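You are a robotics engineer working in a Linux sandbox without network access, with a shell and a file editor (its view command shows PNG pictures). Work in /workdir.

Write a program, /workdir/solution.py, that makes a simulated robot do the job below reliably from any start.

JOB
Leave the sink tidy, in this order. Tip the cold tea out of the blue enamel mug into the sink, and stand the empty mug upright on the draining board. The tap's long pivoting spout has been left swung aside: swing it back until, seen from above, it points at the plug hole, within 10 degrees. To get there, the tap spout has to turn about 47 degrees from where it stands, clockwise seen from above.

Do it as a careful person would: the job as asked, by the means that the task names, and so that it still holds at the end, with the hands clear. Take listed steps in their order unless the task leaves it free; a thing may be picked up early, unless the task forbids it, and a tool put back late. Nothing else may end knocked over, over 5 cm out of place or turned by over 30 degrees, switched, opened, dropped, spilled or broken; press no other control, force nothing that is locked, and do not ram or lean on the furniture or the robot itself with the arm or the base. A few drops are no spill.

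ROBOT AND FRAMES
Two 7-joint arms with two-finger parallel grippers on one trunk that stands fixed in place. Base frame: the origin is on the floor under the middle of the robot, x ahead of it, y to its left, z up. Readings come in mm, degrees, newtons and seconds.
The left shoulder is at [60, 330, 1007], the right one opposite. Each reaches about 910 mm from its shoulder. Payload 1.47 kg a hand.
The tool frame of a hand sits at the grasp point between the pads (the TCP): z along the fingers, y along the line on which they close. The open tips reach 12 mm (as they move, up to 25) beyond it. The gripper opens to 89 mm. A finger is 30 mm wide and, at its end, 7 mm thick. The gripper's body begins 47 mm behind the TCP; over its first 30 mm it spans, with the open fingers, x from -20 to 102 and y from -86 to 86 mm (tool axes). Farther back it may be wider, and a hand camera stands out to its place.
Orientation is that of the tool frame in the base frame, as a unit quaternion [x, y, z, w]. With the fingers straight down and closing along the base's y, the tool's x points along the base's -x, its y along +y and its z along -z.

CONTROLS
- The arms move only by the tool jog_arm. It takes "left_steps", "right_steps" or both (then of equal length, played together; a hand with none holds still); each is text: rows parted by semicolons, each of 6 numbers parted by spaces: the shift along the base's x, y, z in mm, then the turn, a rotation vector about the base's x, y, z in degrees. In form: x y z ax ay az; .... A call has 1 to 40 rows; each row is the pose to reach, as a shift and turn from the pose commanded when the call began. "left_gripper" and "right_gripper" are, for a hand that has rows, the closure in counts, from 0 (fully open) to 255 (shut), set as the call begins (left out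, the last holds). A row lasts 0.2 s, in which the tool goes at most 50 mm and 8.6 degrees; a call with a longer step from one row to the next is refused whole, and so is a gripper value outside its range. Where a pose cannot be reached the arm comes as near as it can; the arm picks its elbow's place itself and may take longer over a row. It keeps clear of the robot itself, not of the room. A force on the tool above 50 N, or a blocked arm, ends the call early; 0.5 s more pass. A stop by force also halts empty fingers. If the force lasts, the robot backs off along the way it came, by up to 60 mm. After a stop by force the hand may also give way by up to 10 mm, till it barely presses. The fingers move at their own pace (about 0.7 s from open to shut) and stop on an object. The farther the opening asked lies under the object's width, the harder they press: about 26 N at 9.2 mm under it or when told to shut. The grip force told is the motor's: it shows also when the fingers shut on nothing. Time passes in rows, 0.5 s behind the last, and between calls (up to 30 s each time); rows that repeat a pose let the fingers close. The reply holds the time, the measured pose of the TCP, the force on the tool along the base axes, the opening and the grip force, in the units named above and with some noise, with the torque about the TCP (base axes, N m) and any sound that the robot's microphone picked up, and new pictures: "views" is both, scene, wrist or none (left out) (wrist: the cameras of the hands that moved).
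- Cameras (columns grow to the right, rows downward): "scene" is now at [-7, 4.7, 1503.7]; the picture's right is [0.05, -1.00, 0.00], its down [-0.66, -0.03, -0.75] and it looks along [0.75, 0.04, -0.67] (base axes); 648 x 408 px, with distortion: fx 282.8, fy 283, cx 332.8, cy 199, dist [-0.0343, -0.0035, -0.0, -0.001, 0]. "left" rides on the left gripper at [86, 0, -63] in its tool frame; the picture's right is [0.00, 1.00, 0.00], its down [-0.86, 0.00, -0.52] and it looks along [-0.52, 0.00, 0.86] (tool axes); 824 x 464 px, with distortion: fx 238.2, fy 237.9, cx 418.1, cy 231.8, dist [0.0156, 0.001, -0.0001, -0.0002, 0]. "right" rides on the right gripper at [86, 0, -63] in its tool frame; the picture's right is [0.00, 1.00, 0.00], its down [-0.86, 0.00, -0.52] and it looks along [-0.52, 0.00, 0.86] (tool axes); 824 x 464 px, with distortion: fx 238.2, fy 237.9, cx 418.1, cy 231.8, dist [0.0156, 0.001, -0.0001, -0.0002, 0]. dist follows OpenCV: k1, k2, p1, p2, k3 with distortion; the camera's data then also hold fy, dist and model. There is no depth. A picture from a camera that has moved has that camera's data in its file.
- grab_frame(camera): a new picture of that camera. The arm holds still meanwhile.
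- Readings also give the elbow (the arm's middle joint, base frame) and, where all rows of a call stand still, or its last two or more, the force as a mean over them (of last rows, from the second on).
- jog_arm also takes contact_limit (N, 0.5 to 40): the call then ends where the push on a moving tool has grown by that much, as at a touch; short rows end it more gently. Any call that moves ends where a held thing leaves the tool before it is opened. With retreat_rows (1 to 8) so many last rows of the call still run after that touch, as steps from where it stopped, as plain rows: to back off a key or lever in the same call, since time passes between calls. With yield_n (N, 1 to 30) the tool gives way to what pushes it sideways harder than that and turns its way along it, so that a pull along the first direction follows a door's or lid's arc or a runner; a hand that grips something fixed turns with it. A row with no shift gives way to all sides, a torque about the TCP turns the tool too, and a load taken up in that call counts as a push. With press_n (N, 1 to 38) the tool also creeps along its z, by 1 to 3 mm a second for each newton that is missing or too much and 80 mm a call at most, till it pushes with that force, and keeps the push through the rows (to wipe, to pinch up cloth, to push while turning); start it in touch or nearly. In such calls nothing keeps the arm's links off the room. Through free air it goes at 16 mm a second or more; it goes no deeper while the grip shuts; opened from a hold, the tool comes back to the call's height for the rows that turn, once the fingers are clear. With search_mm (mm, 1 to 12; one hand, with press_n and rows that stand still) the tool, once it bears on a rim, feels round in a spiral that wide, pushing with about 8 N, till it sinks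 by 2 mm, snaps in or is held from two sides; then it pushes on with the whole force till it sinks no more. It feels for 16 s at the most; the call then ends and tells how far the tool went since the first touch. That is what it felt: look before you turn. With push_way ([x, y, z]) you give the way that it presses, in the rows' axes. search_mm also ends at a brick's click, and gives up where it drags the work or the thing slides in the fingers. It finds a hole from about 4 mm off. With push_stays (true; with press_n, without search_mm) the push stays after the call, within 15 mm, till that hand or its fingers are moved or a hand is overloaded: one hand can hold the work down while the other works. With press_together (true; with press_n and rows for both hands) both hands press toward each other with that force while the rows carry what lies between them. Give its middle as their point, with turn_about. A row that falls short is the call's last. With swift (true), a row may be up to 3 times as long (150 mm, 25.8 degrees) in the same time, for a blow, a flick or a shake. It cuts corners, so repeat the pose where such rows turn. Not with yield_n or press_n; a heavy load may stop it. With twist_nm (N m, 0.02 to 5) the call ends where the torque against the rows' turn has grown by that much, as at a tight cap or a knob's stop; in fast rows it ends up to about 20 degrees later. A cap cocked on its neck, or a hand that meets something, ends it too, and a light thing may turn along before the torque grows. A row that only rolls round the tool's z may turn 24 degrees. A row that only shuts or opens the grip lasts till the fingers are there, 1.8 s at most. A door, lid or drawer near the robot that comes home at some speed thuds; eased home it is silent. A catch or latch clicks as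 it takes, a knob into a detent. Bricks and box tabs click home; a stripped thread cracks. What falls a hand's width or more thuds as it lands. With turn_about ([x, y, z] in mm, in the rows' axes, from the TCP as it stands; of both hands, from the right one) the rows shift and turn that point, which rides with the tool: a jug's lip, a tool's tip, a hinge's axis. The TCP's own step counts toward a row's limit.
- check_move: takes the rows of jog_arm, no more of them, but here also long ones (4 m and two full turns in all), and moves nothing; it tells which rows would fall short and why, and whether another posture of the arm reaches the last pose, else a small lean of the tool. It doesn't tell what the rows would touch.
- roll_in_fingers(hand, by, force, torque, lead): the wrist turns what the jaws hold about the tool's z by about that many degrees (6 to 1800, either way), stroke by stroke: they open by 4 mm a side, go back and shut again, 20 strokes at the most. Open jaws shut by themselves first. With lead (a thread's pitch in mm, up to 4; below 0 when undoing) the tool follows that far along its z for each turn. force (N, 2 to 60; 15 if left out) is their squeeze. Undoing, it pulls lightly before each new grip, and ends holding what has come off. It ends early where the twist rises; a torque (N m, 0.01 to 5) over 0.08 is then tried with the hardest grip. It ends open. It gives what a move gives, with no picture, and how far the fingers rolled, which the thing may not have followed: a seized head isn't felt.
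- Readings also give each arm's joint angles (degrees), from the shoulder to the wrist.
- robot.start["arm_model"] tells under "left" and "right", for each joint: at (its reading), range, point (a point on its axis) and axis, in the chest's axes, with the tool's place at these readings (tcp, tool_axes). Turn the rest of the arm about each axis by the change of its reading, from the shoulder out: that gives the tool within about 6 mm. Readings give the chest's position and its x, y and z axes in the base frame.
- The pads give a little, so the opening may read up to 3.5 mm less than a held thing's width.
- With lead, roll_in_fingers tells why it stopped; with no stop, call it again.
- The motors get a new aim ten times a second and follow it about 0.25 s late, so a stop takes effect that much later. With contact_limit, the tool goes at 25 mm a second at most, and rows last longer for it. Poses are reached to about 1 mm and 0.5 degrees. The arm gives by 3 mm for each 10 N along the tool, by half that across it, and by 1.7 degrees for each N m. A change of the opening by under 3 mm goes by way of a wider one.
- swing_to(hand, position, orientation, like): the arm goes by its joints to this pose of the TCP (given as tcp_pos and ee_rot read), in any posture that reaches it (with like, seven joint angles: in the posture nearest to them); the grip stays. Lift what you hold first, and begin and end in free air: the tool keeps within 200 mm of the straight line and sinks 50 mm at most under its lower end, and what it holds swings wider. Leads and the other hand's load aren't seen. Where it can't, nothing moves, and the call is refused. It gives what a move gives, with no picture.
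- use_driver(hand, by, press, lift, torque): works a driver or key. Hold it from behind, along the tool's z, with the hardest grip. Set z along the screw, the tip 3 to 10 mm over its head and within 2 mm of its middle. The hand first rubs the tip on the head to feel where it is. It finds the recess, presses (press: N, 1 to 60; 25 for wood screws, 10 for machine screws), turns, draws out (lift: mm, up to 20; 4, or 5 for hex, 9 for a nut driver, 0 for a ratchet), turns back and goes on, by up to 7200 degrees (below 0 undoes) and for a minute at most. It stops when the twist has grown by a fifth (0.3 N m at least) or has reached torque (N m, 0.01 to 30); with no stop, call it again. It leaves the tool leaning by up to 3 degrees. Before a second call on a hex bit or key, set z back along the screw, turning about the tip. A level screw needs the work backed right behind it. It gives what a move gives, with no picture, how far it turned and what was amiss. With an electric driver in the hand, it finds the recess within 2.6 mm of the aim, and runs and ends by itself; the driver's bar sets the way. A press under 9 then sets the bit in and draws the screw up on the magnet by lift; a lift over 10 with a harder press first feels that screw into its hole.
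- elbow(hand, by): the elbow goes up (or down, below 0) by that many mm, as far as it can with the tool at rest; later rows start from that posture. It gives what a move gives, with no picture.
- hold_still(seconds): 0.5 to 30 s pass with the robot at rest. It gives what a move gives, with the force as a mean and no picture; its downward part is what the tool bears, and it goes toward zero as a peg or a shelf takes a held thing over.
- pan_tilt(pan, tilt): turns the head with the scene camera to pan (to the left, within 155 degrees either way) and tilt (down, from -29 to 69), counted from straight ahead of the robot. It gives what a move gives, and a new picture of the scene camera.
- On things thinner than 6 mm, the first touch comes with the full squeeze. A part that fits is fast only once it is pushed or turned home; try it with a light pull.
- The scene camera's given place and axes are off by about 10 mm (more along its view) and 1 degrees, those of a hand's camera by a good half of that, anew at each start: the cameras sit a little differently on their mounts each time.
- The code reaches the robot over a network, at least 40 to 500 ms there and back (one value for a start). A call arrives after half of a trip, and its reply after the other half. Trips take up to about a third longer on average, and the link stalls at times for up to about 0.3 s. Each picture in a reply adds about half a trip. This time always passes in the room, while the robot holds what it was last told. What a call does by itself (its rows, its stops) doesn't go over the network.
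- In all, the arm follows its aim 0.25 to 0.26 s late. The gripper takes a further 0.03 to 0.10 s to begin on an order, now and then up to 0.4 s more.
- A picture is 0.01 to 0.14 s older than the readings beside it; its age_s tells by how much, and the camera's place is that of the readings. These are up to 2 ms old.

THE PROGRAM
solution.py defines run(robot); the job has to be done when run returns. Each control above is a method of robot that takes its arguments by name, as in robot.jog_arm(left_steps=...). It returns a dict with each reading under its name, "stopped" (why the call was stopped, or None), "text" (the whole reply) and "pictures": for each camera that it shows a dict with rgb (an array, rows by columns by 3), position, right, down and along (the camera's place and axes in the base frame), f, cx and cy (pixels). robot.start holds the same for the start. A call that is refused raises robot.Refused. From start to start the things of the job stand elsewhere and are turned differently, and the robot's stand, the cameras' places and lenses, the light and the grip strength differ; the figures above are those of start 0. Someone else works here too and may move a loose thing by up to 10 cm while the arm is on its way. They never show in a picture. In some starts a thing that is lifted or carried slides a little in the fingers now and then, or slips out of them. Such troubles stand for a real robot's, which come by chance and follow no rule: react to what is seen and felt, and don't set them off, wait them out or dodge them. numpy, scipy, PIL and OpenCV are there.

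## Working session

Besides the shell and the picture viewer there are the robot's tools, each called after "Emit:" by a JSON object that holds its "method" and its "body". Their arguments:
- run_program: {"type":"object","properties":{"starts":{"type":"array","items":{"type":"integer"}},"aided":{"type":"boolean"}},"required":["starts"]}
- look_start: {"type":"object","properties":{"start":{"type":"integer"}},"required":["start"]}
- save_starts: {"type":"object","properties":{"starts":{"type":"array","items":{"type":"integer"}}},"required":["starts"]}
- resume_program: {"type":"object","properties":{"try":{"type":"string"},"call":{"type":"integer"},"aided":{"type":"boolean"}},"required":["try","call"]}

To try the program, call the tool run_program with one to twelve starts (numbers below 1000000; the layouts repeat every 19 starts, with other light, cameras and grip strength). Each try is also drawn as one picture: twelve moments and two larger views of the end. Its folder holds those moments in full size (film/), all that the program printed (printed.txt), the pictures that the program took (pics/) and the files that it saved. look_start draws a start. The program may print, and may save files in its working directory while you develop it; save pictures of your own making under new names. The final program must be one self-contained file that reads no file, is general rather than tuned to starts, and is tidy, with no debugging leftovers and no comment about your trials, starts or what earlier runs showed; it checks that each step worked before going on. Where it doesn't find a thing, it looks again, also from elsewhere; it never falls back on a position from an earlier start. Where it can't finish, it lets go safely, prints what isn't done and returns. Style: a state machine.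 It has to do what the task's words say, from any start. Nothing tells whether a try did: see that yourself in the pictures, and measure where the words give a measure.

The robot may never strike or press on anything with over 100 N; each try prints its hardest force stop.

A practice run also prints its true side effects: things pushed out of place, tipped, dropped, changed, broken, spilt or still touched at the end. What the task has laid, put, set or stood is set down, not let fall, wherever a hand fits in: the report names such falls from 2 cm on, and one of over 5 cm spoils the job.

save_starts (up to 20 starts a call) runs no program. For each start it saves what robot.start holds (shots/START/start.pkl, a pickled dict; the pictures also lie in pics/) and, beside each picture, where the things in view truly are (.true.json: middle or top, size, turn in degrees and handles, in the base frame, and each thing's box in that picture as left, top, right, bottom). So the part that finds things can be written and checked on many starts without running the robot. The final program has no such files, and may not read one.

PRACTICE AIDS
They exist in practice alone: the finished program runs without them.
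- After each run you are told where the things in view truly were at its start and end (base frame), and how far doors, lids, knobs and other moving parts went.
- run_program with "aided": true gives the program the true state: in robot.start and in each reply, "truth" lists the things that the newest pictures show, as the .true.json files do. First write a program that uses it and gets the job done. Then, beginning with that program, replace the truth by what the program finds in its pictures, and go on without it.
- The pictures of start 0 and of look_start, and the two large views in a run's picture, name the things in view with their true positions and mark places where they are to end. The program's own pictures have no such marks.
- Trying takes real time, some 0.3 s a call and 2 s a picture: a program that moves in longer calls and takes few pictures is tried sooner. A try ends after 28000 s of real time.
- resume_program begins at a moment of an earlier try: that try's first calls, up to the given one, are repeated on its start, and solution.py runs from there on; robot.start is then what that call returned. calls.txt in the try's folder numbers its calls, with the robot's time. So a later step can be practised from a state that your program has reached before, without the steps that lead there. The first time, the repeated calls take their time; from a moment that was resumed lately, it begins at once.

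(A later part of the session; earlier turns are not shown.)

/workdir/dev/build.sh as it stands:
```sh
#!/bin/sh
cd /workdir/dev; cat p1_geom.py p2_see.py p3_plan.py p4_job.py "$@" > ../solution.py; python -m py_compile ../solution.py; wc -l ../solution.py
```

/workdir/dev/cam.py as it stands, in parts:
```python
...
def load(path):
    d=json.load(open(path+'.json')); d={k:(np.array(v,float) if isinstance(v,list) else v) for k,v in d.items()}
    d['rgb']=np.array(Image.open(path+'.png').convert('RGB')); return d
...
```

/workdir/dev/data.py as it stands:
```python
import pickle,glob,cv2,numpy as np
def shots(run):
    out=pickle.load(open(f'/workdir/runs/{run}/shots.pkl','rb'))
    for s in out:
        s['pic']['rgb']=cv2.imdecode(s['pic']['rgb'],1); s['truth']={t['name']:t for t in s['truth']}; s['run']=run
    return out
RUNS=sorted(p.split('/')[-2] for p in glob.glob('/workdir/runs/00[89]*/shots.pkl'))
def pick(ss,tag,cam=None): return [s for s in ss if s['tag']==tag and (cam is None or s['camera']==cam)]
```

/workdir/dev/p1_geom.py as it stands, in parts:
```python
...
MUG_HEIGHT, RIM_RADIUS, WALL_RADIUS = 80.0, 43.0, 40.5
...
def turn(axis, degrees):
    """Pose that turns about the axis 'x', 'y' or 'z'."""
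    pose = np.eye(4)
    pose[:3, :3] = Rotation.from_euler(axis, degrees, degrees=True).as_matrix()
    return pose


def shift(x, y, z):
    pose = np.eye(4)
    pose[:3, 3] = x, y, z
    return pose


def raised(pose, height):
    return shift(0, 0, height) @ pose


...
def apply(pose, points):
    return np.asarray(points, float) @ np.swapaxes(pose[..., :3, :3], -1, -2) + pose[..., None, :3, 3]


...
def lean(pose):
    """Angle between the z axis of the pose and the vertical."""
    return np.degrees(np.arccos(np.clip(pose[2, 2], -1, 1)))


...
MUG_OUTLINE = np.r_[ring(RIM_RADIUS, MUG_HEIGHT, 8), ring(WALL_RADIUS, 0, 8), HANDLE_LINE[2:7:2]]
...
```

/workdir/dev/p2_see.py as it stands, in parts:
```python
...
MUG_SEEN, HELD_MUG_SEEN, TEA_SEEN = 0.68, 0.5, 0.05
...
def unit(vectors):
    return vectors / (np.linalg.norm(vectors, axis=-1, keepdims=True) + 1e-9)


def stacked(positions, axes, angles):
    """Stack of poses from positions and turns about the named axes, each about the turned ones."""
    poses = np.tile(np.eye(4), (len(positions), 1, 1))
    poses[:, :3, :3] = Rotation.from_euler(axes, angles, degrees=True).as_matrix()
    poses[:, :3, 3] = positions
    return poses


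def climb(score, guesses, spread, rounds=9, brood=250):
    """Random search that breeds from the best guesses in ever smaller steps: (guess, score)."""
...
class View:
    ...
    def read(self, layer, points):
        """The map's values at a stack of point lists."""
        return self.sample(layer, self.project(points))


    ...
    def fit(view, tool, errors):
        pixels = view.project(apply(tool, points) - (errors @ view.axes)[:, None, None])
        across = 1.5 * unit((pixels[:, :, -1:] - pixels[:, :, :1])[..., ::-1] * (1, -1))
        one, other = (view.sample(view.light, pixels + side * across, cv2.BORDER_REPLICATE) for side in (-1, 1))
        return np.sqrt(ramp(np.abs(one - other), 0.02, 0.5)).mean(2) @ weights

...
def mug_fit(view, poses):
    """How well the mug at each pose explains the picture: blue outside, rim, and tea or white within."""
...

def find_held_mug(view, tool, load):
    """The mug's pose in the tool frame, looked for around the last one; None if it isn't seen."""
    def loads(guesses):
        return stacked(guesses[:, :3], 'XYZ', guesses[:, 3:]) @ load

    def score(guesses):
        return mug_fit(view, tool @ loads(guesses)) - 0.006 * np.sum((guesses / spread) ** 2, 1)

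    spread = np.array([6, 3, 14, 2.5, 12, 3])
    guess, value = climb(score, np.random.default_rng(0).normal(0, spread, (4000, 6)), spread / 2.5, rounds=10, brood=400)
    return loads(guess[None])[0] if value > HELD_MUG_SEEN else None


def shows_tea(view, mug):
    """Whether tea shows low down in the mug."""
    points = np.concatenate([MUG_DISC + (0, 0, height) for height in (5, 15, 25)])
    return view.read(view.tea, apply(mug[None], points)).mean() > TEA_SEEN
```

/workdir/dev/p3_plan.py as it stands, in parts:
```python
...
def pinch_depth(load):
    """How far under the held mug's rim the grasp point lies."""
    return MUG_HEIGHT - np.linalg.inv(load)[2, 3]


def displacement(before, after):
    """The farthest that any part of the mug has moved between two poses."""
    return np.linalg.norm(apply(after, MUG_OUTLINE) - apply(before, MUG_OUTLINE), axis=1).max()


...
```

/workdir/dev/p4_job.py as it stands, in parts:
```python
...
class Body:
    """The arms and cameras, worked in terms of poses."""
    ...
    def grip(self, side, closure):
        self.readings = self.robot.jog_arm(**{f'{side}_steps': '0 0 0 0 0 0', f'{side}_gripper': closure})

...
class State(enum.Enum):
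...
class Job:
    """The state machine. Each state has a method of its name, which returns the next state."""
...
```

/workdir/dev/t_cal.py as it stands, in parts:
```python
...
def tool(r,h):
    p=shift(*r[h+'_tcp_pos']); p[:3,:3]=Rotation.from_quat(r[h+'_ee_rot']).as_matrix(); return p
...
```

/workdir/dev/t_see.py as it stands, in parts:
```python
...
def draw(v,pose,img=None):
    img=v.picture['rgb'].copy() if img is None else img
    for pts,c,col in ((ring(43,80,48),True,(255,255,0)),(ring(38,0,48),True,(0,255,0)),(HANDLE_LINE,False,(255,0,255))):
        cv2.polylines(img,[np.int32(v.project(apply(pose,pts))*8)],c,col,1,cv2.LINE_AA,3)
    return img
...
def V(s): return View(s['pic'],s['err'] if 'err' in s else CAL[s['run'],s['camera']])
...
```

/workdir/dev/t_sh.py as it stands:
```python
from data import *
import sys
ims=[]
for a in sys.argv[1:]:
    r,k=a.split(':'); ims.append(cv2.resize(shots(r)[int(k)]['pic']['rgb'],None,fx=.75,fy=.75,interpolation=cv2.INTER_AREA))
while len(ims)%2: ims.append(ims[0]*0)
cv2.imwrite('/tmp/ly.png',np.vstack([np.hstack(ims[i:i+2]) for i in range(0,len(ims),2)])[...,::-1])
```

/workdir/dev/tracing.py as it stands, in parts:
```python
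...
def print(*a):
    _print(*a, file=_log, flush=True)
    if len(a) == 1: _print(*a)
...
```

```bash
cd /workdir/runs; cut -c1-190 024_start131/trace.txt | sed -n '7,45p'; echo; cut -c1-190 024_start138/trace.txt | sed -n '7,80p'
```

```text
  16.5 == FIND_MUG
       find_mug #5 [655.9 274.7 680. ] local [ 40.9  64.6 640. ] handle 103 lean 0 axis 0 [0.85, -0.02, 0.07, 0.04] cpu 1.4
  19.9 == REACH
       plan_grasp #5 left margin 36 slant 20 facing -17  cpu 1.8
       find_mug #6 [652.3 274.5 680. ] local [ 36.3  64.2 640. ] handle 99 lean 0 axis 0 [1.14, 0.37, -0.22, 0.0] cpu 1.6
       find_mug #7 [651.5 273.6 680. ] local [ 36.4  63.5 640. ] handle 103 lean 0 axis 0 [1.04, 0.56, -0.22, 0.0] cpu 1.6
  37.6 == PICK_UP
       touch False [643.9 222.9 699.5] left [0.5 0.8 0.5] [0.3, -1.4, 0.0]
       find_held_mug #8 [651.9 273.7 678.3] lean 0 depth 19 slant 20 moved 3 w 47.1 [0.8] cpu 0.2
  45.8 == CHECK_HOLD
       find_held_mug #9 [654.9 271.3 702.9] lean 0 depth 18 slant 21 moved 6 w 9.9 [0.89] cpu 0.3
  45.8 == POUR
POUR: stopped in row 13 (left hand): the held thing left the tool; the commanded pose is now the measured one
  51.0 == RECOVER
  59.4 == FIND_MUG
       find_mug #10 [559.1 145.3 680. ] local [-53.2 -62.2 640. ] handle 119 lean 0 axis 0 [0.86, 0.15, 0.07, 0.05] cpu 1.3
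  62.1 == REACH
       plan_grasp #10 right margin 36 slant 20 facing 44  cpu 1.8
       find_mug #11 [558.9 146.1 680. ] local [-52.5 -60.9 640. ] handle 123 lean 0 axis 0 [1.2, 0.49, -0.2, 0.18] cpu 1.4
       find_mug #12 [560.3 145.8 680. ] local [-52.2 -61.8 640. ] handle 118 lean 0 axis 0 [0.99, 0.54, -0.21, 0.11] cpu 1.4
  80.5 == PICK_UP
       touch False [592.  105.3 699.4] left [0.9 0.5 0.6] [0.5, -0.1, -0.5]
       find_held_mug #13 [562.  145.5 678.9] lean 1 depth 20 slant 19 moved 5 w 46.2 [0.69] cpu 0.3
  88.8 == CHECK_HOLD
       find_held_mug #14 [562.9 147.1 704.2] lean 2 depth 18 slant 18 moved 6 w 9.5 [0.78] cpu 0.3
  88.8 == POUR
       find_held_mug #15 [564.2 150.3 830.6] lean 2 depth 17 slant 17 moved 4 w 9.5 [0.81] cpu 0.3
 109.0 == CHECK_HOLD
       find_held_mug #16 [562.2 147.5 826.8] lean 3 depth 19 slant 20 moved 9 w 9.5 [0.79] cpu 0.3
       shows_tea #16 False 0.00  cpu 0.0
 109.0 == STAND_ON_BOARD
       find_held_mug #17 [ 594.9 -302.   911.8] lean 10 depth 17 slant 10 moved 14 w 7.8 [0.8] cpu 0.3
       touch True [ 561.9 -340.5  856.6] left [ -0.2   0.3 -25.4] [-0.1, -0.3, -1.2]
 129.1 == FIND_MUG
       find_mug #18 [ 588.9 -292.6  834. ] local [ -47.2 -497.8  794. ] handle 46 lean 0 axis 0 [0.46, -0.08, 1.21, 0.67] cpu 1.2
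 137.2 == CHECK_SPOUT
       find_sink #19 [620.2 196.3] 0.3 [1.22] cpu 0.1
       find_spout #19 192.2 off 45.4  cpu 0.0
 141.5 == SWING_SPOUT

  16.9 == FIND_MUG
       find_mug #5 [604.9 -67.8 680. ] local [ -29.4 -204.4  640. ] handle -59 lean 0 axis 0 [0.96, 0.14, 0.09, 0.06] cpu 1.7
  20.2 == REACH
       plan_grasp #5 right margin 36 slant 20 facing 31  cpu 2.5
       find_mug #6 [596.6 -74.1 680. ] local [ -36.9 -210.2  640. ] handle -62 lean 0 axis 0 [1.16, 0.33, -0.16, 0.11] cpu 1.2
       find_mug #7 [596.4 -73.6 680. ] local [ -36.5 -209.5  640. ] handle -64 lean 0 axis 0 [1.05, 0.58, -0.18, 0.13] cpu 1.6
  39.0 == PICK_UP
       touch False [571.1 -27.6 700. ] left [-0.5 -0.9  0. ] [-0.5, 0.6, -0.7]
       find_held_mug #8 [598.4 -71.6 679.9] lean 1 depth 20 slant 20 moved 3 w 47.4 [0.83] cpu 0.2
  47.1 == CHECK_HOLD
       find_held_mug #9 [601.5 -70.3 703.1] lean 2 depth 18 slant 18 moved 7 w 9.4 [0.88] cpu 0.3
  47.1 == POUR
       find_held_mug #10 None [0.46] cpu 0.4
  69.8 == CHECK_HOLD
       find_held_mug #11 None [0.47] cpu 0.3
       shows_tea #11 False 0.00  cpu 0.0
  69.8 == STAND_ON_BOARD
STAND_ON_BOARD: stopped in row 40 (right hand): the held thing left the tool; the commanded pose is now the measured one
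  79.7 == RECOVER
  86.1 == FIND_MUG
       find_mug #12 [ 498.2 -207.9  832.9] local [-122.2 -315.2  835.6] handle -167 lean 88 axis -77 [0.39, -0.05, 0.42, 1.1] cpu 1.6
  88.9 == REACH
       plan_grasp #12 right margin 23 slant 40 facing -75  cpu 1.2
       find_mug #13 [ 491.4 -217.4  829. ] local [-131.2 -324.8  835.6] handle -165 lean 88 axis -76 [0.2, 0.27, 0.39, 0.93] cpu 1.5
       find_mug #14 [ 491.7 -217.7  829. ] local [-131.5 -325.1  835.6] handle -164 lean 88 axis -75 [0.19, 0.28, 0.15, 0.9] cpu 1.6
 105.7 == PICK_UP
       touch False [ 535.1 -231.4  864.1] left [ 0.7  0.2 -0.8] [0.7, 0.2, 0.2]
       find_held_mug #15 [ 489.7 -214.2  829.5] lean 89 depth 10 slant 43 moved 8 w 46.8 [0.91] cpu 0.3
 113.9 == CHECK_HOLD
       find_held_mug #16 [ 490.2 -213.4  855.3] lean 89 depth 11 slant 41 moved 8 w 11.8 [0.92] cpu 0.2
       shows_tea #16 False 0.00  cpu 0.0
The mug needs a new grip.
 113.9 == STAND_IN_BASIN
       find_held_mug #17 [611.4  22.9 909.2] lean 1 depth 9 slant 42 moved 2 w 11.8 [0.9] cpu 0.2
       touch True [639.5  65.7 710.4] left [ -0.9  -0.1 -24.9] [-0.3, -0.9, -0.1]
 135.3 == FIND_MUG
       find_mug #18 [626.9  26.2 680. ] local [  10.7 -111.2  640. ] handle -125 lean 0 axis 0 [0.84, 0.49, 0.18, 0.07] cpu 1.2
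 144.7 == REACH
       plan_grasp #18 left margin 36 slant 20 facing -20  cpu 1.1
       find_mug #19 [568.1  30.4 680. ] local [ -49.7 -105.7  640. ] handle -119 lean 0 axis 0 [0.86, 0.47, -0.2, 0.0] cpu 1.1
The mug is not as it was seen before.
 154.4 == REACH
       plan_grasp #19 left margin 36 slant 20 facing -29  cpu 1.1
       find_mug #20 [547.7  33.5 680. ] local [ -70.4 -102.3  640. ] handle -117 lean 0 axis 0 [0.88, 0.47, -0.2, 0.01] cpu 1.2
The mug is not as it was seen before.
 167.4 == REACH
       plan_grasp #20 left margin 36 slant 20 facing -27  cpu 1.5
       find_mug #21 [547.5  32.8 680. ] local [ -71.5 -102.6  640. ] handle -114 lean 0 axis 0 [0.95, 0.39, -0.2, 0.03] cpu 1.5
       find_mug #22 [546.7  33.8 680. ] local [ -71.3 -102.1  640. ] handle -117 lean 0 axis 0 [0.91, 0.49, -0.21, 0.0] cpu 1.5
 187.9 == PICK_UP
       touch False [571.5  81.1 700.4] left [-0.9 -1.1 -0.4] [0.8, 0.2, -0.4]
       find_held_mug #23 [548.2  32.4 679. ] lean 2 depth 19 slant 18 moved 5 w 47.0 [0.74] cpu 0.3
 196.1 == CHECK_HOLD
       find_held_mug #24 [552.2  34.1 702.9] lean 2 depth 20 slant 20 moved 8 w 9.1 [0.84] cpu 0.3
       shows_tea #24 False 0.00  cpu 0.0
 196.1 == STAND_ON_BOARD
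       find_held_mug #25 [ 499.2 -294.9  876.3] lean 5 depth 19 slant 16 moved 6 w 8.8 [0.85] cpu 0.3
       touch True [ 538.6 -260.2  854.3] left [  0.1   0.2 -24.7] [0.3, 0.2, -1.0]
 214.6 == FIND_MUG
       find_mug #26 [ 506.6 -288.1  834. ] local [-108.9 -426.8  794. ] handle -136 lean 0 axis 0 [0.37, -0.08, 1.2, 0.5] cpu 1.5
 224.8 == CHECK_SPOUT
       find_sink #27 [622.8 149.3] 0.5 [1.18] cpu 0.1
       find_spout #27 192.8 off 45.8  cpu 0.0
 228.7 == SWING_SPOUT
       plan_swing #27 left margin 33  cpu 0.2
       touch False [709.9 -13.7 964.2] left [ 0.3 -0.7  2.5] [0.0, -0.2, -0.3]
       touch False [728.   81.4 966.9] left [-0.7 -0.  -0.1] [-0.3, -1.3, 0.2]
 251.6 == CHECK_SPOUT
       find_sink #28 [623.1 147.1] 1.0 [1.16] cpu 0.1
       find_spout #28 145.6 off -1.9  cpu 0.0
 254.0 == FIND_MUG
       find_mug #29 [ 506.7 -288.7  834. ] local [-112.4 -422.6  794. ] handle -135 lean 0 axis 0 [0.36, -0.08, 1.18, 0.47] cpu 1.7
 256.6 == RETIRE
The sink is tidy.
```

View /workdir/runs/024_start138/film.png

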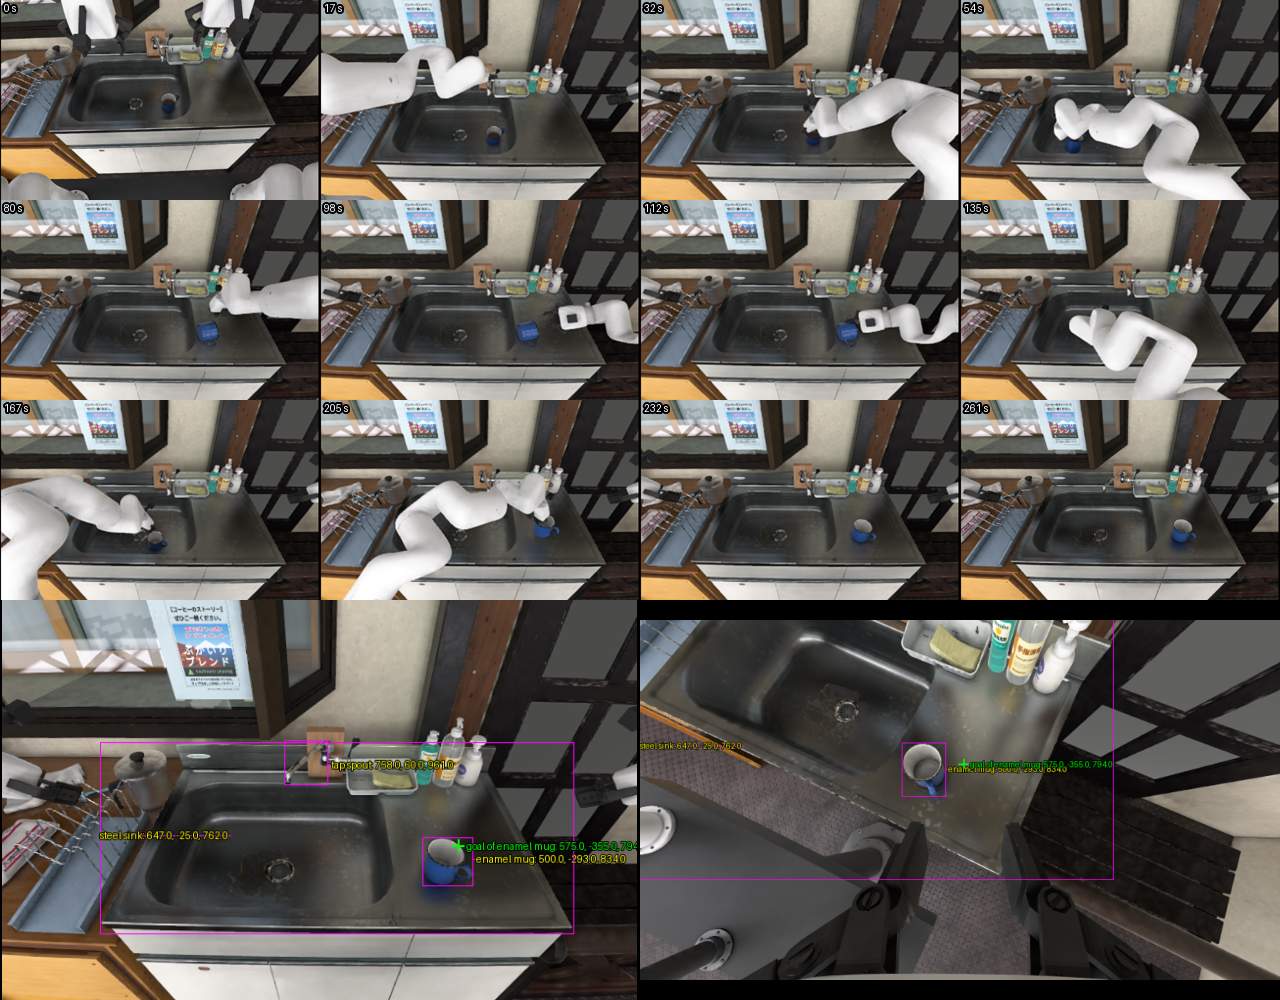

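```bash
cd /workdir/dev; export OMP_NUM_THREADS=1; python t_sh.py 024_start138:9 024_start138:10 024_start138:11 024_start138:12 024_start131:9 024_start131:17; python - <<'E'
from data import *
for r,ks in (('024_start138',(8,9,10,11)),('024_start131',(8,9,10,14,15,16,17))):
    ss=shots(r)
    for k in ks: print(r,k,ss[k]['tag'],ss[k]['width'],ss[k]['tool'][:3,3].round())
E
cat ../runs/024_start131/calls.txt | sed -n 20,32p
```

```text
024_start138 8 pick_up 47.4 [571. -28. 700.]
024_start138 9 check_hold 9.4 [571. -28. 725.]
024_start138 10 pour 4.5 [491. 276. 811.]
024_start138 11 check_hold 4.5 [490. 275. 813.]
024_start131 8 pick_up 47.1 [644. 223. 700.]
024_start131 9 check_hold 9.9 [644. 223. 725.]
024_start131 10 find_mug 88.5 [ 539.  302. 1100.]
024_start131 14 check_hold 9.5 [592. 105. 724.]
024_start131 15 pour 9.5 [610. 129. 853.]
024_start131 16 check_hold 9.5 [609. 128. 851.]
024_start131 17 stand_on_board 7.8 [ 561. -341.  932.]
20 42.0 s jog_arm
21 42.3 s grab_frame
22 44.1 s jog_arm
23 45.8 s jog_arm
24 46.1 s grab_frame
25 51.0 s jog_arm
26 52.8 s hold_still
27 56.1 s jog_arm
28 59.4 s swing_to
29 62.1 s jog_arm
30 62.4 s grab_frame
31 65.5 s swing_to
32 73.1 s jog_arm
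```

View /tmp/ly.png

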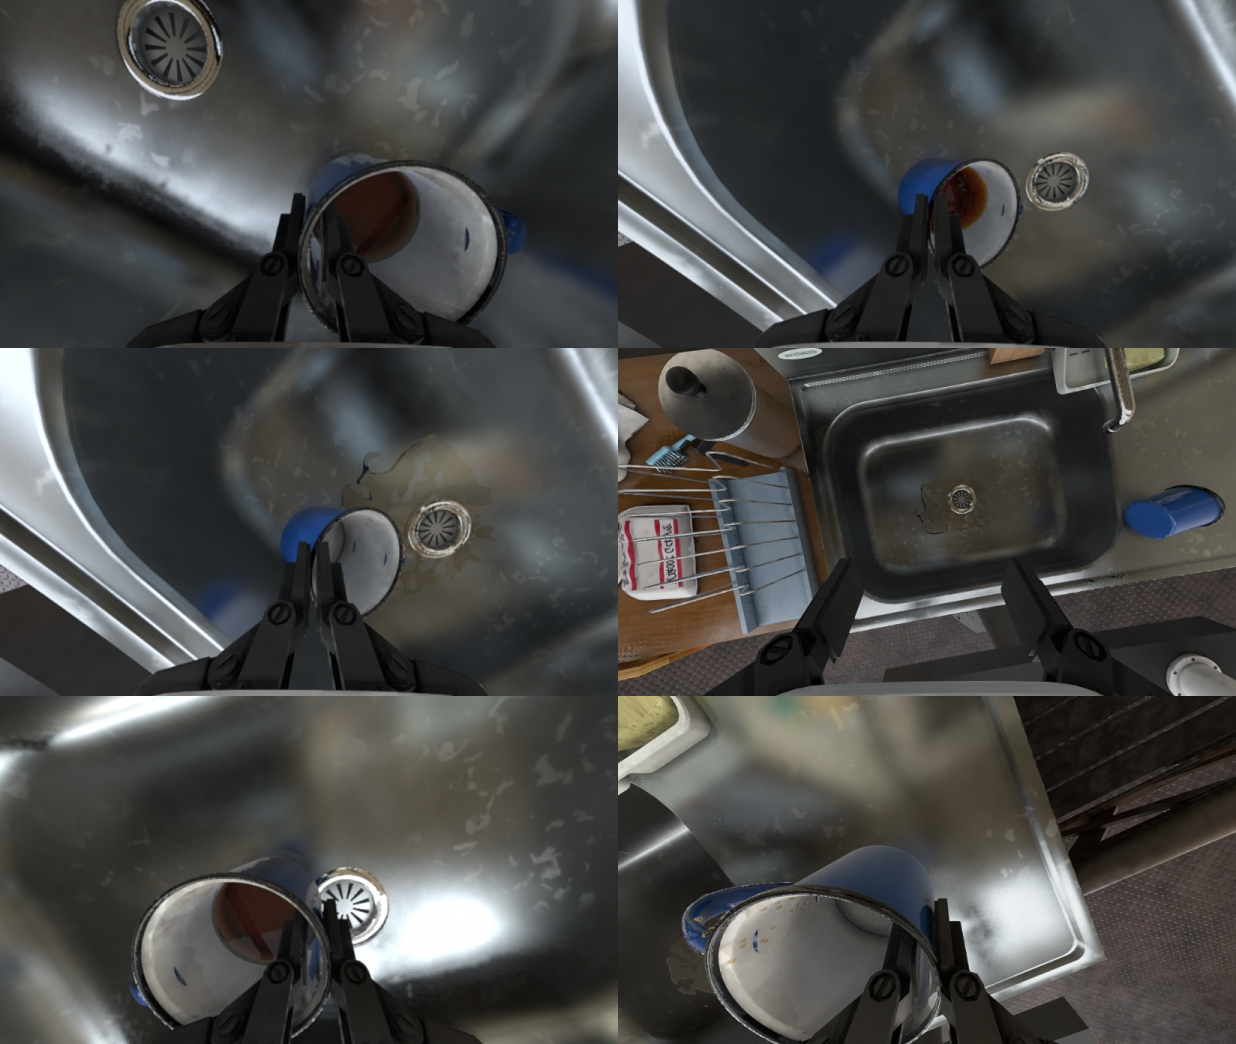

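```bash
cd /workdir/dev; export OMP_NUM_THREADS=1; cat t_see.py; cat > t_dang.py <<'E'
from t_see import *
exec(open('p3_plan.py').read())
ims=[]
for a in sys.argv[1:]:
    r,k=a.split(':'); s=shots(r)[int(k)]; v=V(s); load=s['load']; tool=s['tool']
    spread=np.array([10,6,10,15,15,6.])
    rim=apply(load,[unit(np.linalg.inv(load)[:3,3]*(1,1,0))*41+(0,0,80)])[0]
    base=shift(*(np.array([0,0,20])-rim))@load
    def loads(g): return shift(0,0,20)@stacked(g[:,:3],'XYZ',g[:,3:])@shift(0,0,-20)@base
    g,val=climb(lambda g: mug_fit(v,tool@loads(g)),np.random.default_rng(0).normal(0,spread,(20000,6)),spread/2.5,rounds=12,brood=800)
    L=loads(g[None])[0]; print(a,'w',s['width'],'rim',rim,'g',g,'val %.2f'%val,'depth %.0f lean %.0f'%(pinch_depth(L),lean(tool@L)),'low',(apply(tool@L,MUG_OUTLINE)[:,2].min()-apply(tool@load,MUG_OUTLINE)[:,2].min()))
    ims.append(cv2.resize(draw(v,tool@L),None,fx=.75,fy=.75))
while len(ims)%2: ims.append(ims[0]*0)
cv2.imwrite('/tmp/ly.png',np.vstack([np.hstack(ims[i:i+2]) for i in range(0,len(ims),2)])[...,::-1])
E
grep -H "find_held_mug" ../runs/0*/trace.txt | awk '{for(i=1;i<=NF;i++) if($i=="depth" && $(i+1)<8) print}' | cut -c1-170; grep -H "find_held_mug.*None" ../runs/0*/trace.txt | cut -c1-150;  python t_dang.py 024_start138:10 024_start138:11
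```

```text
import sys,time
from data import *
exec(open('p1_geom.py').read()); exec(open('p2_see.py').read()); exec(open('p3_plan.py').read())
np.set_printoptions(precision=1,suppress=True,linewidth=200)
def tsink(ss):
    c=[s['truth']['steel sink']['centre'] for s in ss if 'steel sink' in s['truth']][0]; return Sink(shift(c[0]-27,c[1]+174,0))
def tmug(s):
    m=s['truth']['enamel mug']; return shift(*m['centre'][:2],m['centre'][2]-40)@turn('z',m['yaw'])@shift(-16,0,0)
def draw(v,pose,img=None):
    img=v.picture['rgb'].copy() if img is None else img
    for pts,c,col in ((ring(43,80,48),True,(255,255,0)),(ring(38,0,48),True,(0,255,0)),(HANDLE_LINE,False,(255,0,255))):
        cv2.polylines(img,[np.int32(v.project(apply(pose,pts))*8)],c,col,1,cv2.LINE_AA,3)
    return img
import os
CAL=pickle.load(open('cal.pkl','rb')) if os.path.exists('cal.pkl') else {}
def V(s): return View(s['pic'],s['err'] if 'err' in s else CAL[s['run'],s['camera']])
if False:
  for r in RUNS:
    ss=shots(r); S=tsink(ss); o=r
    t=time.time(); v=View(pick(ss,'survey','scene')[0]['pic']); s=find_sink(v)
    if s is None: o+=' NONE'; s=S
    o+=f' scene {s.pose[:2,3]-S.pose[:2,3]} {s.yaw:.1f} {np.ravel(sink_parts(v,s.pose[None]))*10} t{time.time()-t:.1f}'
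    for tag in ('spoutview','spoutview2'):
        sh=pick(ss,tag)[0]; v=V(sh); s2=find_sink(v,s)
        if s2 is None: o+=' NONE'; continue
        b=find_spout(v,s2); tb=152.9+sh['truth']['tap spout']['now']
        o+=f' | {s2.point(*PIVOT,0)[:2]-S.point(*PIVOT,0)[:2]} {s2.yaw:.1f} {np.ravel(sink_parts(v,s2.pose[None]))[:2]*10} sp {b and round(b-tb,1)}'
    print(o)
def tlying(m):
    c,h=np.array(m['centre']),np.array(m['handles'][0]); d=h-c
    perp=turn('z',m['yaw']+90)[:3,0]; z=perp*np.sign(perp@d)*np.sin(np.radians(m['tilt']))+np.array([0,0,np.cos(np.radians(m['tilt']))])
    x=unit(d-(d@z)*z); P=np.eye(4); P[:3,:3]=np.c_[x,np.cross(z,x),z]; P[:3,3]=c
    return P@shift(-16,0,-40)
../runs/012_start102/trace.txt:       find_held_mug #10 [766.1 295.5 686.8] lean 4 depth 4 slant 21 moved 25 w 9.1 [0.84] cpu 0.3
../runs/012_start102/trace.txt:       find_held_mug #11 [673.1 321.8 714.5] lean 1 depth 5 slant 21 moved 4 w 9.1 [0.88] cpu 0.3
../runs/013_start118/trace.txt:       find_held_mug #10 [481.2 140.5 678.9] lean 4 depth -11 slant 25 moved 35 w 9.9 [0.92] cpu 0.3
../runs/013_start118/trace.txt:       find_held_mug #11 [489.9  30.4 742.5] lean 5 depth -13 slant 23 moved 8 w 8.6 [0.96] cpu 0.3
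../runs/013_start120/trace.txt:       find_held_mug #10 [661.7 -32.  678.9] lean 4 depth -6 slant 24 moved 31 w 10.1 [0.87] cpu 0.3
../runs/013_start120/trace.txt:       find_held_mug #11 [627.6  14.3 710.9] lean 3 depth -5 slant 26 moved 7 w 9.7 [0.89] cpu 0.2
../runs/018_start0/trace.txt:       find_held_mug #14 [728.6 194.7 691.9] lean 87 depth 7 slant 39 moved 11 w 12.8 [0.92] cpu 0.2
../runs/023_start1/trace.txt:       find_held_mug #9 [685.5  95.3 681.8] lean 2 depth -0 slant 20 moved 23 w 10.1 [0.86] cpu 0.3
../runs/023_start12/trace.txt:       find_held_mug #9 [521.3 120.5 679.7] lean 3 depth -2 slant 21 moved 25 w 9.6 [0.88] cpu 0.3
../runs/023_start6/trace.txt:       find_held_mug #9 [659.6 -30.8 678.5] lean 1 depth -4 slant 20 moved 26 w 9.7 [0.86] cpu 0.3
../runs/016_start0/trace.txt:       find_held_mug #9 None [0.34] cpu 0.3
../runs/016_start0/trace.txt:       find_held_mug #14 None [0.34] cpu 0.3
../runs/016_start0/trace.txt:       find_held_mug #19 None [0.32] cpu 0.3
../runs/016_start0/trace.txt:       find_held_mug #24 None [0.32] cpu 0.3
../runs/016_start0/trace.txt:       find_held_mug #29 None [0.33] cpu 0.3
../runs/016_start0/trace.txt:       find_held_mug #34 None [0.33] cpu 0.3
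../runs/017_start3/trace.txt:       find_held_mug #9 None [0.4] cpu 0.3
../runs/017_start3/trace.txt:       find_held_mug #14 None [0.42] cpu 0.3
../runs/017_start3/trace.txt:       find_held_mug #19 None [0.42] cpu 0.3
../runs/017_start3/trace.txt:       find_held_mug #24 None [0.41] cpu 0.4
../runs/017_start3/trace.txt:       find_held_mug #29 None [0.41] cpu 0.3
../runs/017_start3/trace.txt:       find_held_mug #34 None [0.4] cpu 0.3
../runs/020_start10/trace.txt:       find_held_mug #28 None [0.48] cpu 0.4
../runs/020_start10/trace.txt:       find_held_mug #33 None [0.46] cpu 0.4
../runs/020_start10/trace.txt:       find_held_mug #38 None [0.46] cpu 0.3
../runs/024_start138/trace.txt:       find_held_mug #10 None [0.46] cpu 0.4
../runs/024_start138/trace.txt:       find_held_mug #11 None [0.47] cpu 0.3
024_start138:10 w 4.5 rim [  5.1  -5.3 -17.2] g [-12.1  -0.4  -1.3  25.8  -5.5  11.4] val 1.09 depth -20 lean 28 low -67.1993991963734
024_start138:11 w 4.5 rim [  5.1  -5.3 -17.2] g [-28.2   5.   -8.3  34.   -5.2 -14.4] val 1.02 depth -18 lean 28 low -65.13882246547246
```

View /tmp/ly.png

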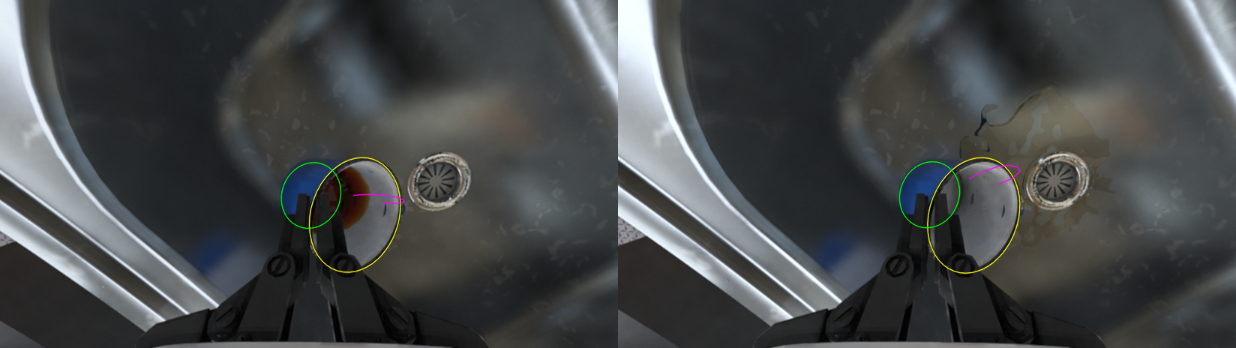

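```bash
cd /workdir/dev; export OMP_NUM_THREADS=1; python - <<'E'
s=open('p2_see.py').read()
old=s[s.index("def find_held_mug"):s.index("def shows_tea")]
new='''def best_load(view, tool, load, spread):
    """The best fitting pose of the mug in the tool frame around the given one, as (score, pose)."""
    def loads(guesses):
        return stacked(guesses[:, :3], 'XYZ', guesses[:, 3:]) @ load

    def score(guesses):
        return mug_fit(view, tool @ loads(guesses)) - 0.006 * np.sum((guesses / spread) ** 2, 1)

    guesses = np.random.default_rng(0).normal(0, spread, (4000, 6))
    guess, value = climb(score, guesses, np.divide(spread, 2.5), rounds=10, brood=400)
    return value, loads(guess[None])[0]


def dangling(load):
    """The mug's pose in the tool frame once it has slid on till it hangs askew by its bead from the finger tips."""
    pinched = unit(np.linalg.inv(load)[:3, 3] * (1, 1, 0)) * WALL_RADIUS + (0, 0, MUG_HEIGHT)
    return shift(0, 0, 20) @ turn('x', np.copysign(20, load[1, 3])) @ shift(*-apply(load, [pinched])[0]) @ load


def find_held_mug(view, tool, load):
    """The mug's pose in the tool frame, near the last one or dangling; None if it isn't seen."""
    value, pose = best_of_fits([best_load(view, tool, load, (6, 3, 14, 2.5, 12, 3)),
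                                best_load(view, tool, dangling(load), (8, 3, 4, 8, 12, 3))])
    return pose if value > HELD_MUG_SEEN else None


'''
new=new.replace("value, pose = best_of_fits([best_load(view, tool, load, (6, 3, 14, 2.5, 12, 3)),\n                                best_load(view, tool, dangling(load), (8, 3, 4, 8, 12, 3))])",
"fits = best_load(view, tool, load, (6, 3, 14, 2.5, 12, 3)), best_load(view, tool, dangling(load), (8, 3, 4, 8, 12, 3))\n    value, pose = max(fits, key=lambda fit: fit[0])")
s=s.replace(old,new); open('p2_see.py','w').write(s)
E
cat > t_held2.py <<'E'
from t_see import *
import glob
runs=[p.split('/')[-2] for pat in sys.argv[1:] for p in sorted(glob.glob(f'../runs/{pat}/shots.pkl'))]
gaps=[]
for r in runs:
    for k,s in enumerate(shots(r)):
        if s['tag'] not in('pick_up','check_hold','pour','stand_on_board','stand_in_basin') or s.get('load') is None: continue
        v=V(s); a=best_load(v,s['tool'],s['load'],(6,3,14,2.5,12,3)); b=best_load(v,s['tool'],dangling(s['load']),(8,3,4,8,12,3))
        gaps.append(a[0]-b[0])
        if a[0]-b[0]<.25: print(r,k,s['tag'],'w',s['width'],'near %.2f d %.0f'%(a[0],pinch_depth(a[1])),'dangle %.2f d %.0f lean %.0f'%(b[0],pinch_depth(b[1]),lean(s['tool']@b[1])),'apart %.0f'%displacement(a[1],b[1]))
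print(len(gaps),np.percentile(gaps,[1,5,50])*100)
E
(python t_held2.py '024_*' '023_*' > /tmp/a.txt & python t_held2.py '013_*' '015_*' '018*' > /tmp/b.txt; wait); cat /tmp/a.txt /tmp/b.txt
```

```text
024_start131 16 check_hold w 9.5 near 0.79 d 19 dangle 0.56 d -10 lean 14 apart 47
024_start132 12 stand_on_board w 7.9 near 0.93 d 18 dangle 0.69 d -13 lean 8 apart 47
024_start133 9 check_hold w 10.0 near 0.84 d 20 dangle 0.60 d -26 lean 11 apart 66
024_start133 11 check_hold w 10.0 near 0.79 d 12 dangle 0.63 d -1 lean 23 apart 56
024_start138 10 pour w 4.5 near 0.46 d 9 dangle 1.03 d -20 lean 28 apart 73
024_start138 11 check_hold w 4.5 near 0.47 d 11 dangle 0.96 d -19 lean 28 apart 74
024_start140 12 stand_on_board w 8.2 near 0.80 d 15 dangle 0.58 d -20 lean 16 apart 63
024_start141 9 check_hold w 11.3 near 0.83 d 19 dangle 0.60 d -24 lean 14 apart 70
024_start141 10 pour w 11.3 near 0.87 d 22 dangle 0.63 d -22 lean 14 apart 64
024_start142 9 check_hold w 9.8 near 0.81 d 18 dangle 0.57 d -25 lean 13 apart 68
023_start1 9 check_hold w 10.1 near 0.86 d -0 dangle 0.74 d -17 lean 13 apart 37
023_start12 9 check_hold w 9.6 near 0.88 d -2 dangle 0.75 d -15 lean 14 apart 29
023_start12 13 pick_up w 47.2 near 0.75 d 20 dangle 0.51 d -21 lean 23 apart 73
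023_start12 14 check_hold w 9.6 near 0.80 d 19 dangle 0.61 d -9 lean 13 apart 42
023_start12 15 pour w 9.6 near 0.80 d 18 dangle 0.63 d -13 lean 15 apart 50
023_start12 16 check_hold w 9.6 near 0.78 d 19 dangle 0.59 d -10 lean 14 apart 46
023_start12 17 stand_on_board w 9.6 near 0.77 d 20 dangle 0.60 d -11 lean 15 apart 45
023_start6 9 check_hold w 9.7 near 0.86 d -4 dangle 0.80 d -14 lean 9 apart 23
023_start6 15 pour w 9.5 near 0.88 d 13 dangle 0.68 d -15 lean 9 apart 44
023_start6 17 stand_on_board w 9.4 near 0.82 d 14 dangle 0.58 d -18 lean 11 apart 48
88 [-50.2  14.1  33. ]
013_start112 10 check_hold w 9.1 near 0.75 d 20 dangle 0.57 d -19 lean 16 apart 60
013_start114 12 check_hold w 11.1 near 0.76 d 20 dangle 0.56 d -8 lean 14 apart 45
013_start115 10 check_hold w 9.2 near 0.85 d 15 dangle 0.63 d -15 lean 20 apart 58
013_start118 10 check_hold w 9.9 near 0.92 d -11 dangle 0.83 d -15 lean 9 apart 11
013_start118 11 stand_in_basin w 8.6 near 0.96 d -13 dangle 0.88 d -11 lean 6 apart 3
013_start119 10 check_hold w 9.4 near 0.83 d 13 dangle 0.64 d -15 lean 16 apart 38
013_start119 12 check_hold w 9.4 near 0.81 d 15 dangle 0.60 d -15 lean 13 apart 42
013_start120 10 check_hold w 10.1 near 0.87 d -6 dangle 0.83 d -13 lean 10 apart 15
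013_start120 11 stand_in_basin w 9.7 near 0.89 d -5 dangle 0.80 d -17 lean 6 apart 19
013_start121 10 check_hold w 9.0 near 0.89 d 20 dangle 0.66 d -14 lean 14 apart 49
015_start118 10 check_hold w 8.8 near 0.83 d 21 dangle 0.63 d -18 lean 29 apart 80
015_start123 9 pick_up w 47.4 near 0.66 d 21 dangle 0.43 d -14 lean 30 apart 82
015_start123 10 check_hold w 10.0 near 0.66 d 21 dangle 0.46 d -13 lean 24 apart 73
015_start123 11 pour w 10.0 near 0.69 d 20 dangle 0.44 d -20 lean 23 apart 80
015_start125 11 pour w 10.0 near 0.82 d 19 dangle 0.64 d -11 lean 14 apart 51
015_start126 12 check_hold w 9.4 near 0.83 d 19 dangle 0.60 d -10 lean 14 apart 44
015_start127 10 check_hold w 10.7 near 0.89 d 14 dangle 0.65 d -15 lean 28 apart 61
015_start129 11 pour w 9.6 near 0.82 d 18 dangle 0.62 d -13 lean 14 apart 46
015_start129 12 check_hold w 9.6 near 0.81 d 19 dangle 0.59 d -9 lean 15 apart 42
135 [ 8.4 19.4 33.4]
```

```bash
cd /workdir/dev; export OMP_NUM_THREADS=1; python - <<'E'
s=open('p2_see.py').read()
old=s[s.index("    fits = best_load(view"):s.index("def shows_tea")]
new='''    near, near_pose = best_load(view, tool, load, (6, 3, 14, 2.5, 12, 3))
    far, far_pose = best_load(view, tool, dangling(load), (8, 3, 4, 8, 12, 3))
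    value, pose = (far, far_pose) if far > near + 0.1 else (near, near_pose)
    return pose if value > HELD_MUG_SEEN else None


'''
s=s.replace(old,new); open('p2_see.py','w').write(s)
E
cat > dangle.py <<'E'


# ---- development only: grip the bead by the very tips unnoticed, to practise the regrip from a dangling hold
_move3 = Body.move; _slid = []
def move(self, side, path, pace, closure=None, touch=None):
    if _state == 'pick_up' and _job.holding and not _slid:
        _slid.append(1); print('       DANGLE')
        self.grip(side, 205); _move3(self, side, [self.pose(side) @ shift(0, 0, -37)], pace); self.grip(side, 255)
        path = [raised(self.pose(side), 50)]
    return _move3(self, side, path, pace, closure, touch)
Body.move = move
_ch = Job.check_hold
Job.check_hold = lambda self: State.POUR if self.visits[State.CHECK_HOLD] == 1 else _ch(self)
Job.check_spout = lambda self: State.END
E
./build.sh tracing.py dangle.py
```

```text
1242 ../solution.py
```

Emit:
{"method": "run_program", "body": {"starts": [5,2,17], "aided": true}}

```text
start 5: the program ran to its end; ended at 162 s after 67 calls; force stops 0; side effects: none; picture: runs/025_start5/film.png
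truly, at the start (base frame, mm): enamel mug middle [597.0, -73.0, 680.0], turned -59.0 degrees; steel sink middle [647.0, -25.0, 762.0], turned -90.0 degrees; draining board top [575.0, -355.0, 794.0], turned -90.0 degrees; tap spout middle [745.0, -8.0, 961.0], turned to 40.0 degrees (shut 0.0, open 40.0)
truly, at the end (base frame, mm): enamel mug middle [568.0, -371.0, 834.0], turned -106.0 degrees; steel sink middle [647.0, -25.0, 762.0], turned -90.0 degrees; draining board top [575.0, -355.0, 794.0], turned -90.0 degrees; tap spout middle [745.0, -8.0, 961.0], turned to 40.0 degrees (shut 0.0, open 40.0); tap lever middle [828.0, -61.0, 928.0], turned to -0.0 degrees (shut 0.0, open 80.0)
truly, parts that move: tap spout turns from 0 (shut) to 40 (open) degrees: 40 at the start, 40 to 40 on the way, 40 at the end; tap lever turns from 0 (shut) to 80 (open) degrees: -0 at the start, -0 to -0 on the way, -0 at the end; sink drawer slides from 0 (shut) to 330 (open) mm: 0 at the start, 0 to 0 on the way, 0 at the end; centre sink door turns from 0 (shut) to 100 (open) degrees: 0 at the start, 0 to 0 on the way, 0 at the end; hand gel pump slides from 0 (shut) to 12 (open) mm: -0 at the start, -0 to -0 on the way, -0 at the end; foam soap pump slides from 0 (shut) to 14 (open) mm: -0 at the start, -0 to -0 on the way, -0 at the end
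       DANGLE
The mug needs a new grip.

start 2: the program ran to its end; ended at 166 s after 67 calls; force stops 0; side effects: none; picture: runs/025_start2/film.png
truly, at the start (base frame, mm): enamel mug middle [483.0, 250.0, 680.0], turned 3.0 degrees; steel sink middle [647.0, 25.0, 762.0], turned -90.0 degrees; draining board top [575.0, -305.0, 794.0], turned -90.0 degrees; tap spout middle [745.0, 42.0, 961.0], turned to 40.0 degrees (shut 0.0, open 40.0)
truly, at the end (base frame, mm): enamel mug middle [537.0, -285.0, 834.0], turned -74.0 degrees; steel sink middle [647.0, 25.0, 762.0], turned -90.0 degrees; draining board top [575.0, -305.0, 794.0], turned -90.0 degrees; tap spout middle [745.0, 42.0, 961.0], turned to 40.0 degrees (shut 0.0, open 40.0); tap lever middle [828.0, -11.0, 928.0], turned to -0.0 degrees (shut 0.0, open 80.0)
truly, parts that move: tap spout turns from 0 (shut) to 40 (open) degrees: 40 at the start, 40 to 40 on the way, 40 at the end; tap lever turns from 0 (shut) to 80 (open) degrees: -0 at the start, -0 to -0 on the way, -0 at the end; stickered sink door turns from 0 (shut) to 88 (open) degrees: 0 at the start, 0 to 0 on the way, 0 at the end; centre sink door turns from 0 (shut) to 100 (open) degrees: 0 at the start, 0 to 0 on the way, 0 at the end; sink drawer slides from 0 (shut) to 330 (open) mm: 0 at the start, 0 to 0 on the way, 0 at the end; hand gel pump slides from 0 (shut) to 12 (open) mm: -0 at the start, -0 to -0 on the way, -0 at the end; foam soap pump slides from 0 (shut) to 14 (open) mm: -0 at the start, -0 to -0 on the way, -0 at the end
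       DANGLE
The mug needs a new grip.

start 17: the program ran to its end; ended at 154 s after 66 calls; force stops 0; side effects: none; picture: runs/025_start17/film.png
truly, at the start (base frame, mm): enamel mug middle [651.0, 275.0, 680.0], turned 100.0 degrees; steel sink middle [647.0, 25.0, 762.0], turned -90.0 degrees; draining board top [575.0, -305.0, 794.0], turned -90.0 degrees; tap spout middle [745.0, 42.0, 961.0], turned to 40.0 degrees (shut 0.0, open 40.0)
truly, at the end (base frame, mm): enamel mug middle [538.0, -218.0, 834.0], turned 99.0 degrees; steel sink middle [647.0, 25.0, 762.0], turned -90.0 degrees; draining board top [575.0, -305.0, 794.0], turned -90.0 degrees; tap spout middle [745.0, 42.0, 961.0], turned to 40.0 degrees (shut 0.0, open 40.0); tap lever middle [828.0, -11.0, 928.0], turned to -0.0 degrees (shut 0.0, open 80.0)
truly, parts that move: tap spout turns from 0 (shut) to 40 (open) degrees: 40 at the start, 40 to 40 on the way, 40 at the end; tap lever turns from 0 (shut) to 80 (open) degrees: -0 at the start, -0 to -0 on the way, -0 at the end; sink drawer slides from 0 (shut) to 330 (open) mm: 0 at the start, 0 to 0 on the way, 0 at the end; centre sink door turns from 0 (shut) to 100 (open) degrees: 0 at the start, 0 to 0 on the way, 0 at the end; hand gel pump slides from 0 (shut) to 12 (open) mm: -0 at the start, -0 to -0 on the way, -0 at the end; foam soap pump slides from 0 (shut) to 14 (open) mm: -0 at the start, -0 to -0 on the way, -0 at the end
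       DANGLE
The mug needs a new grip.
```

```bash
cd /workdir/runs; for s in 5 2 17; do grep -A17 DANGLE 025_start$s/trace.txt | cut -c1-150; echo; done
```

```text
       DANGLE
  52.5 == POUR
       truth [514.0, 254.0, 737.0] -53.0 20
       find_held_mug #9 [517.7 255.5 732.6] lean 17 depth -23 slant 29 moved 76 w 4.7 [0.58, 1.05] cpu 0.6
  58.5 == CHECK_HOLD
       truth [514.0, 254.0, 737.0] -53.0 20
       find_held_mug #10 [517.9 255.  732.8] lean 17 depth -23 slant 29 moved 1 w 4.7 [1.06, 0.98] cpu 0.6
The mug needs a new grip.
  58.5 == STAND_IN_BASIN
       truth [622.0, 18.0, 718.0] -68.0 4
       find_held_mug #11 [626.6  17.3 715.1] lean 1 depth -22 slant 29 moved 1 w 5.0 [1.07, 0.99] cpu 0.5
       touch True [588.8  66.7 739.2] left [ -0.1  -1.7 -23.2] [0.0, -0.6, -1.8]
  75.6 == FIND_MUG
       truth [622.0, 20.0, 680.0] -67.0 0
       find_mug #12 [620.7  25.6 680. ] local [  -2.3 -109.4  640. ] handle -68 lean 0 axis 0 [0.77, 0.05, 0.05, 0.01] cpu 1.1
  83.5 == REACH
       plan_grasp #12 right margin 36 slant 20 facing 37  cpu 1.6
       truth [622.0, 20.0, 680.0] -67.0 0

       DANGLE
  57.5 == POUR
       truth [601.0, 146.0, 789.0] 1.0 16
       find_held_mug #9 [601.7 146.7 786.2] lean 14 depth -17 slant 18 moved 57 w 8.0 [0.87, 1.0] cpu 0.6
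  61.4 == CHECK_HOLD
       truth [601.0, 146.0, 789.0] 1.0 16
       find_held_mug #10 [600.6 147.4 785.3] lean 13 depth -18 slant 17 moved 3 w 8.0 [1.02, 0.94] cpu 0.7
The mug needs a new grip.
  61.4 == STAND_IN_BASIN
       truth [550.0, 63.0, 718.0] -66.0 4
       find_held_mug #11 [551.7  65.4 714.7] lean 1 depth -19 slant 18 moved 3 w 8.0 [0.97, 0.89] cpu 0.7
       touch True [527.2  39.9 737.3] left [ -0.7  -0.4 -23.7] [0.4, 0.1, -2.2]
  78.8 == FIND_MUG
       truth [551.0, 62.0, 680.0] -70.0 0
       find_mug #12 [550.6  62.3 680. ] local [ -70.3 -121.6  640. ] handle -72 lean 0 axis 0 [0.88, 0.48, 0.07, 0.07] cpu 1.4
  87.3 == REACH
       plan_grasp #12 left margin 36 slant 20 facing -27  cpu 1.7
       truth [551.0, 62.0, 680.0] -70.0 0

       DANGLE
  52.2 == POUR
       truth [528.0, 139.0, 701.0] 148.0 16
       find_held_mug #9 [530.1 143.1 700.1] lean 17 depth -17 slant 31 moved 61 w 5.8 [0.7, 0.94] cpu 0.7
  55.8 == CHECK_HOLD
       truth [528.0, 139.0, 702.0] 148.0 16
       find_held_mug #10 [531.1 143.7 699.6] lean 16 depth -18 slant 31 moved 4 w 5.8 [0.93, 0.86] cpu 0.7
The mug needs a new grip.
  55.8 == STAND_IN_BASIN
       truth [618.0, 93.0, 716.0] 109.0 3
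       find_held_mug #11 [623.4  96.1 714.7] lean 1 depth -18 slant 31 moved 2 w 5.8 [0.96, 0.86] cpu 0.6
       touch True [600.4  41.7 738.3] left [ -1.3   0.4 -24.6] [0.2, 1.1, -2.3]
  72.0 == FIND_MUG
       truth [618.0, 93.0, 680.0] 107.0 0
       find_mug #12 [620.8  94.6 680. ] local [   2.9 -119.9  640. ] handle 108 lean 0 axis 0 [0.91, 0.13, 0.15, 0.06] cpu 1.2
  80.9 == REACH
       plan_grasp #12 left margin 35 slant 20 facing -42  cpu 1.9
       truth [618.0, 93.0, 680.0] 107.0 0
```

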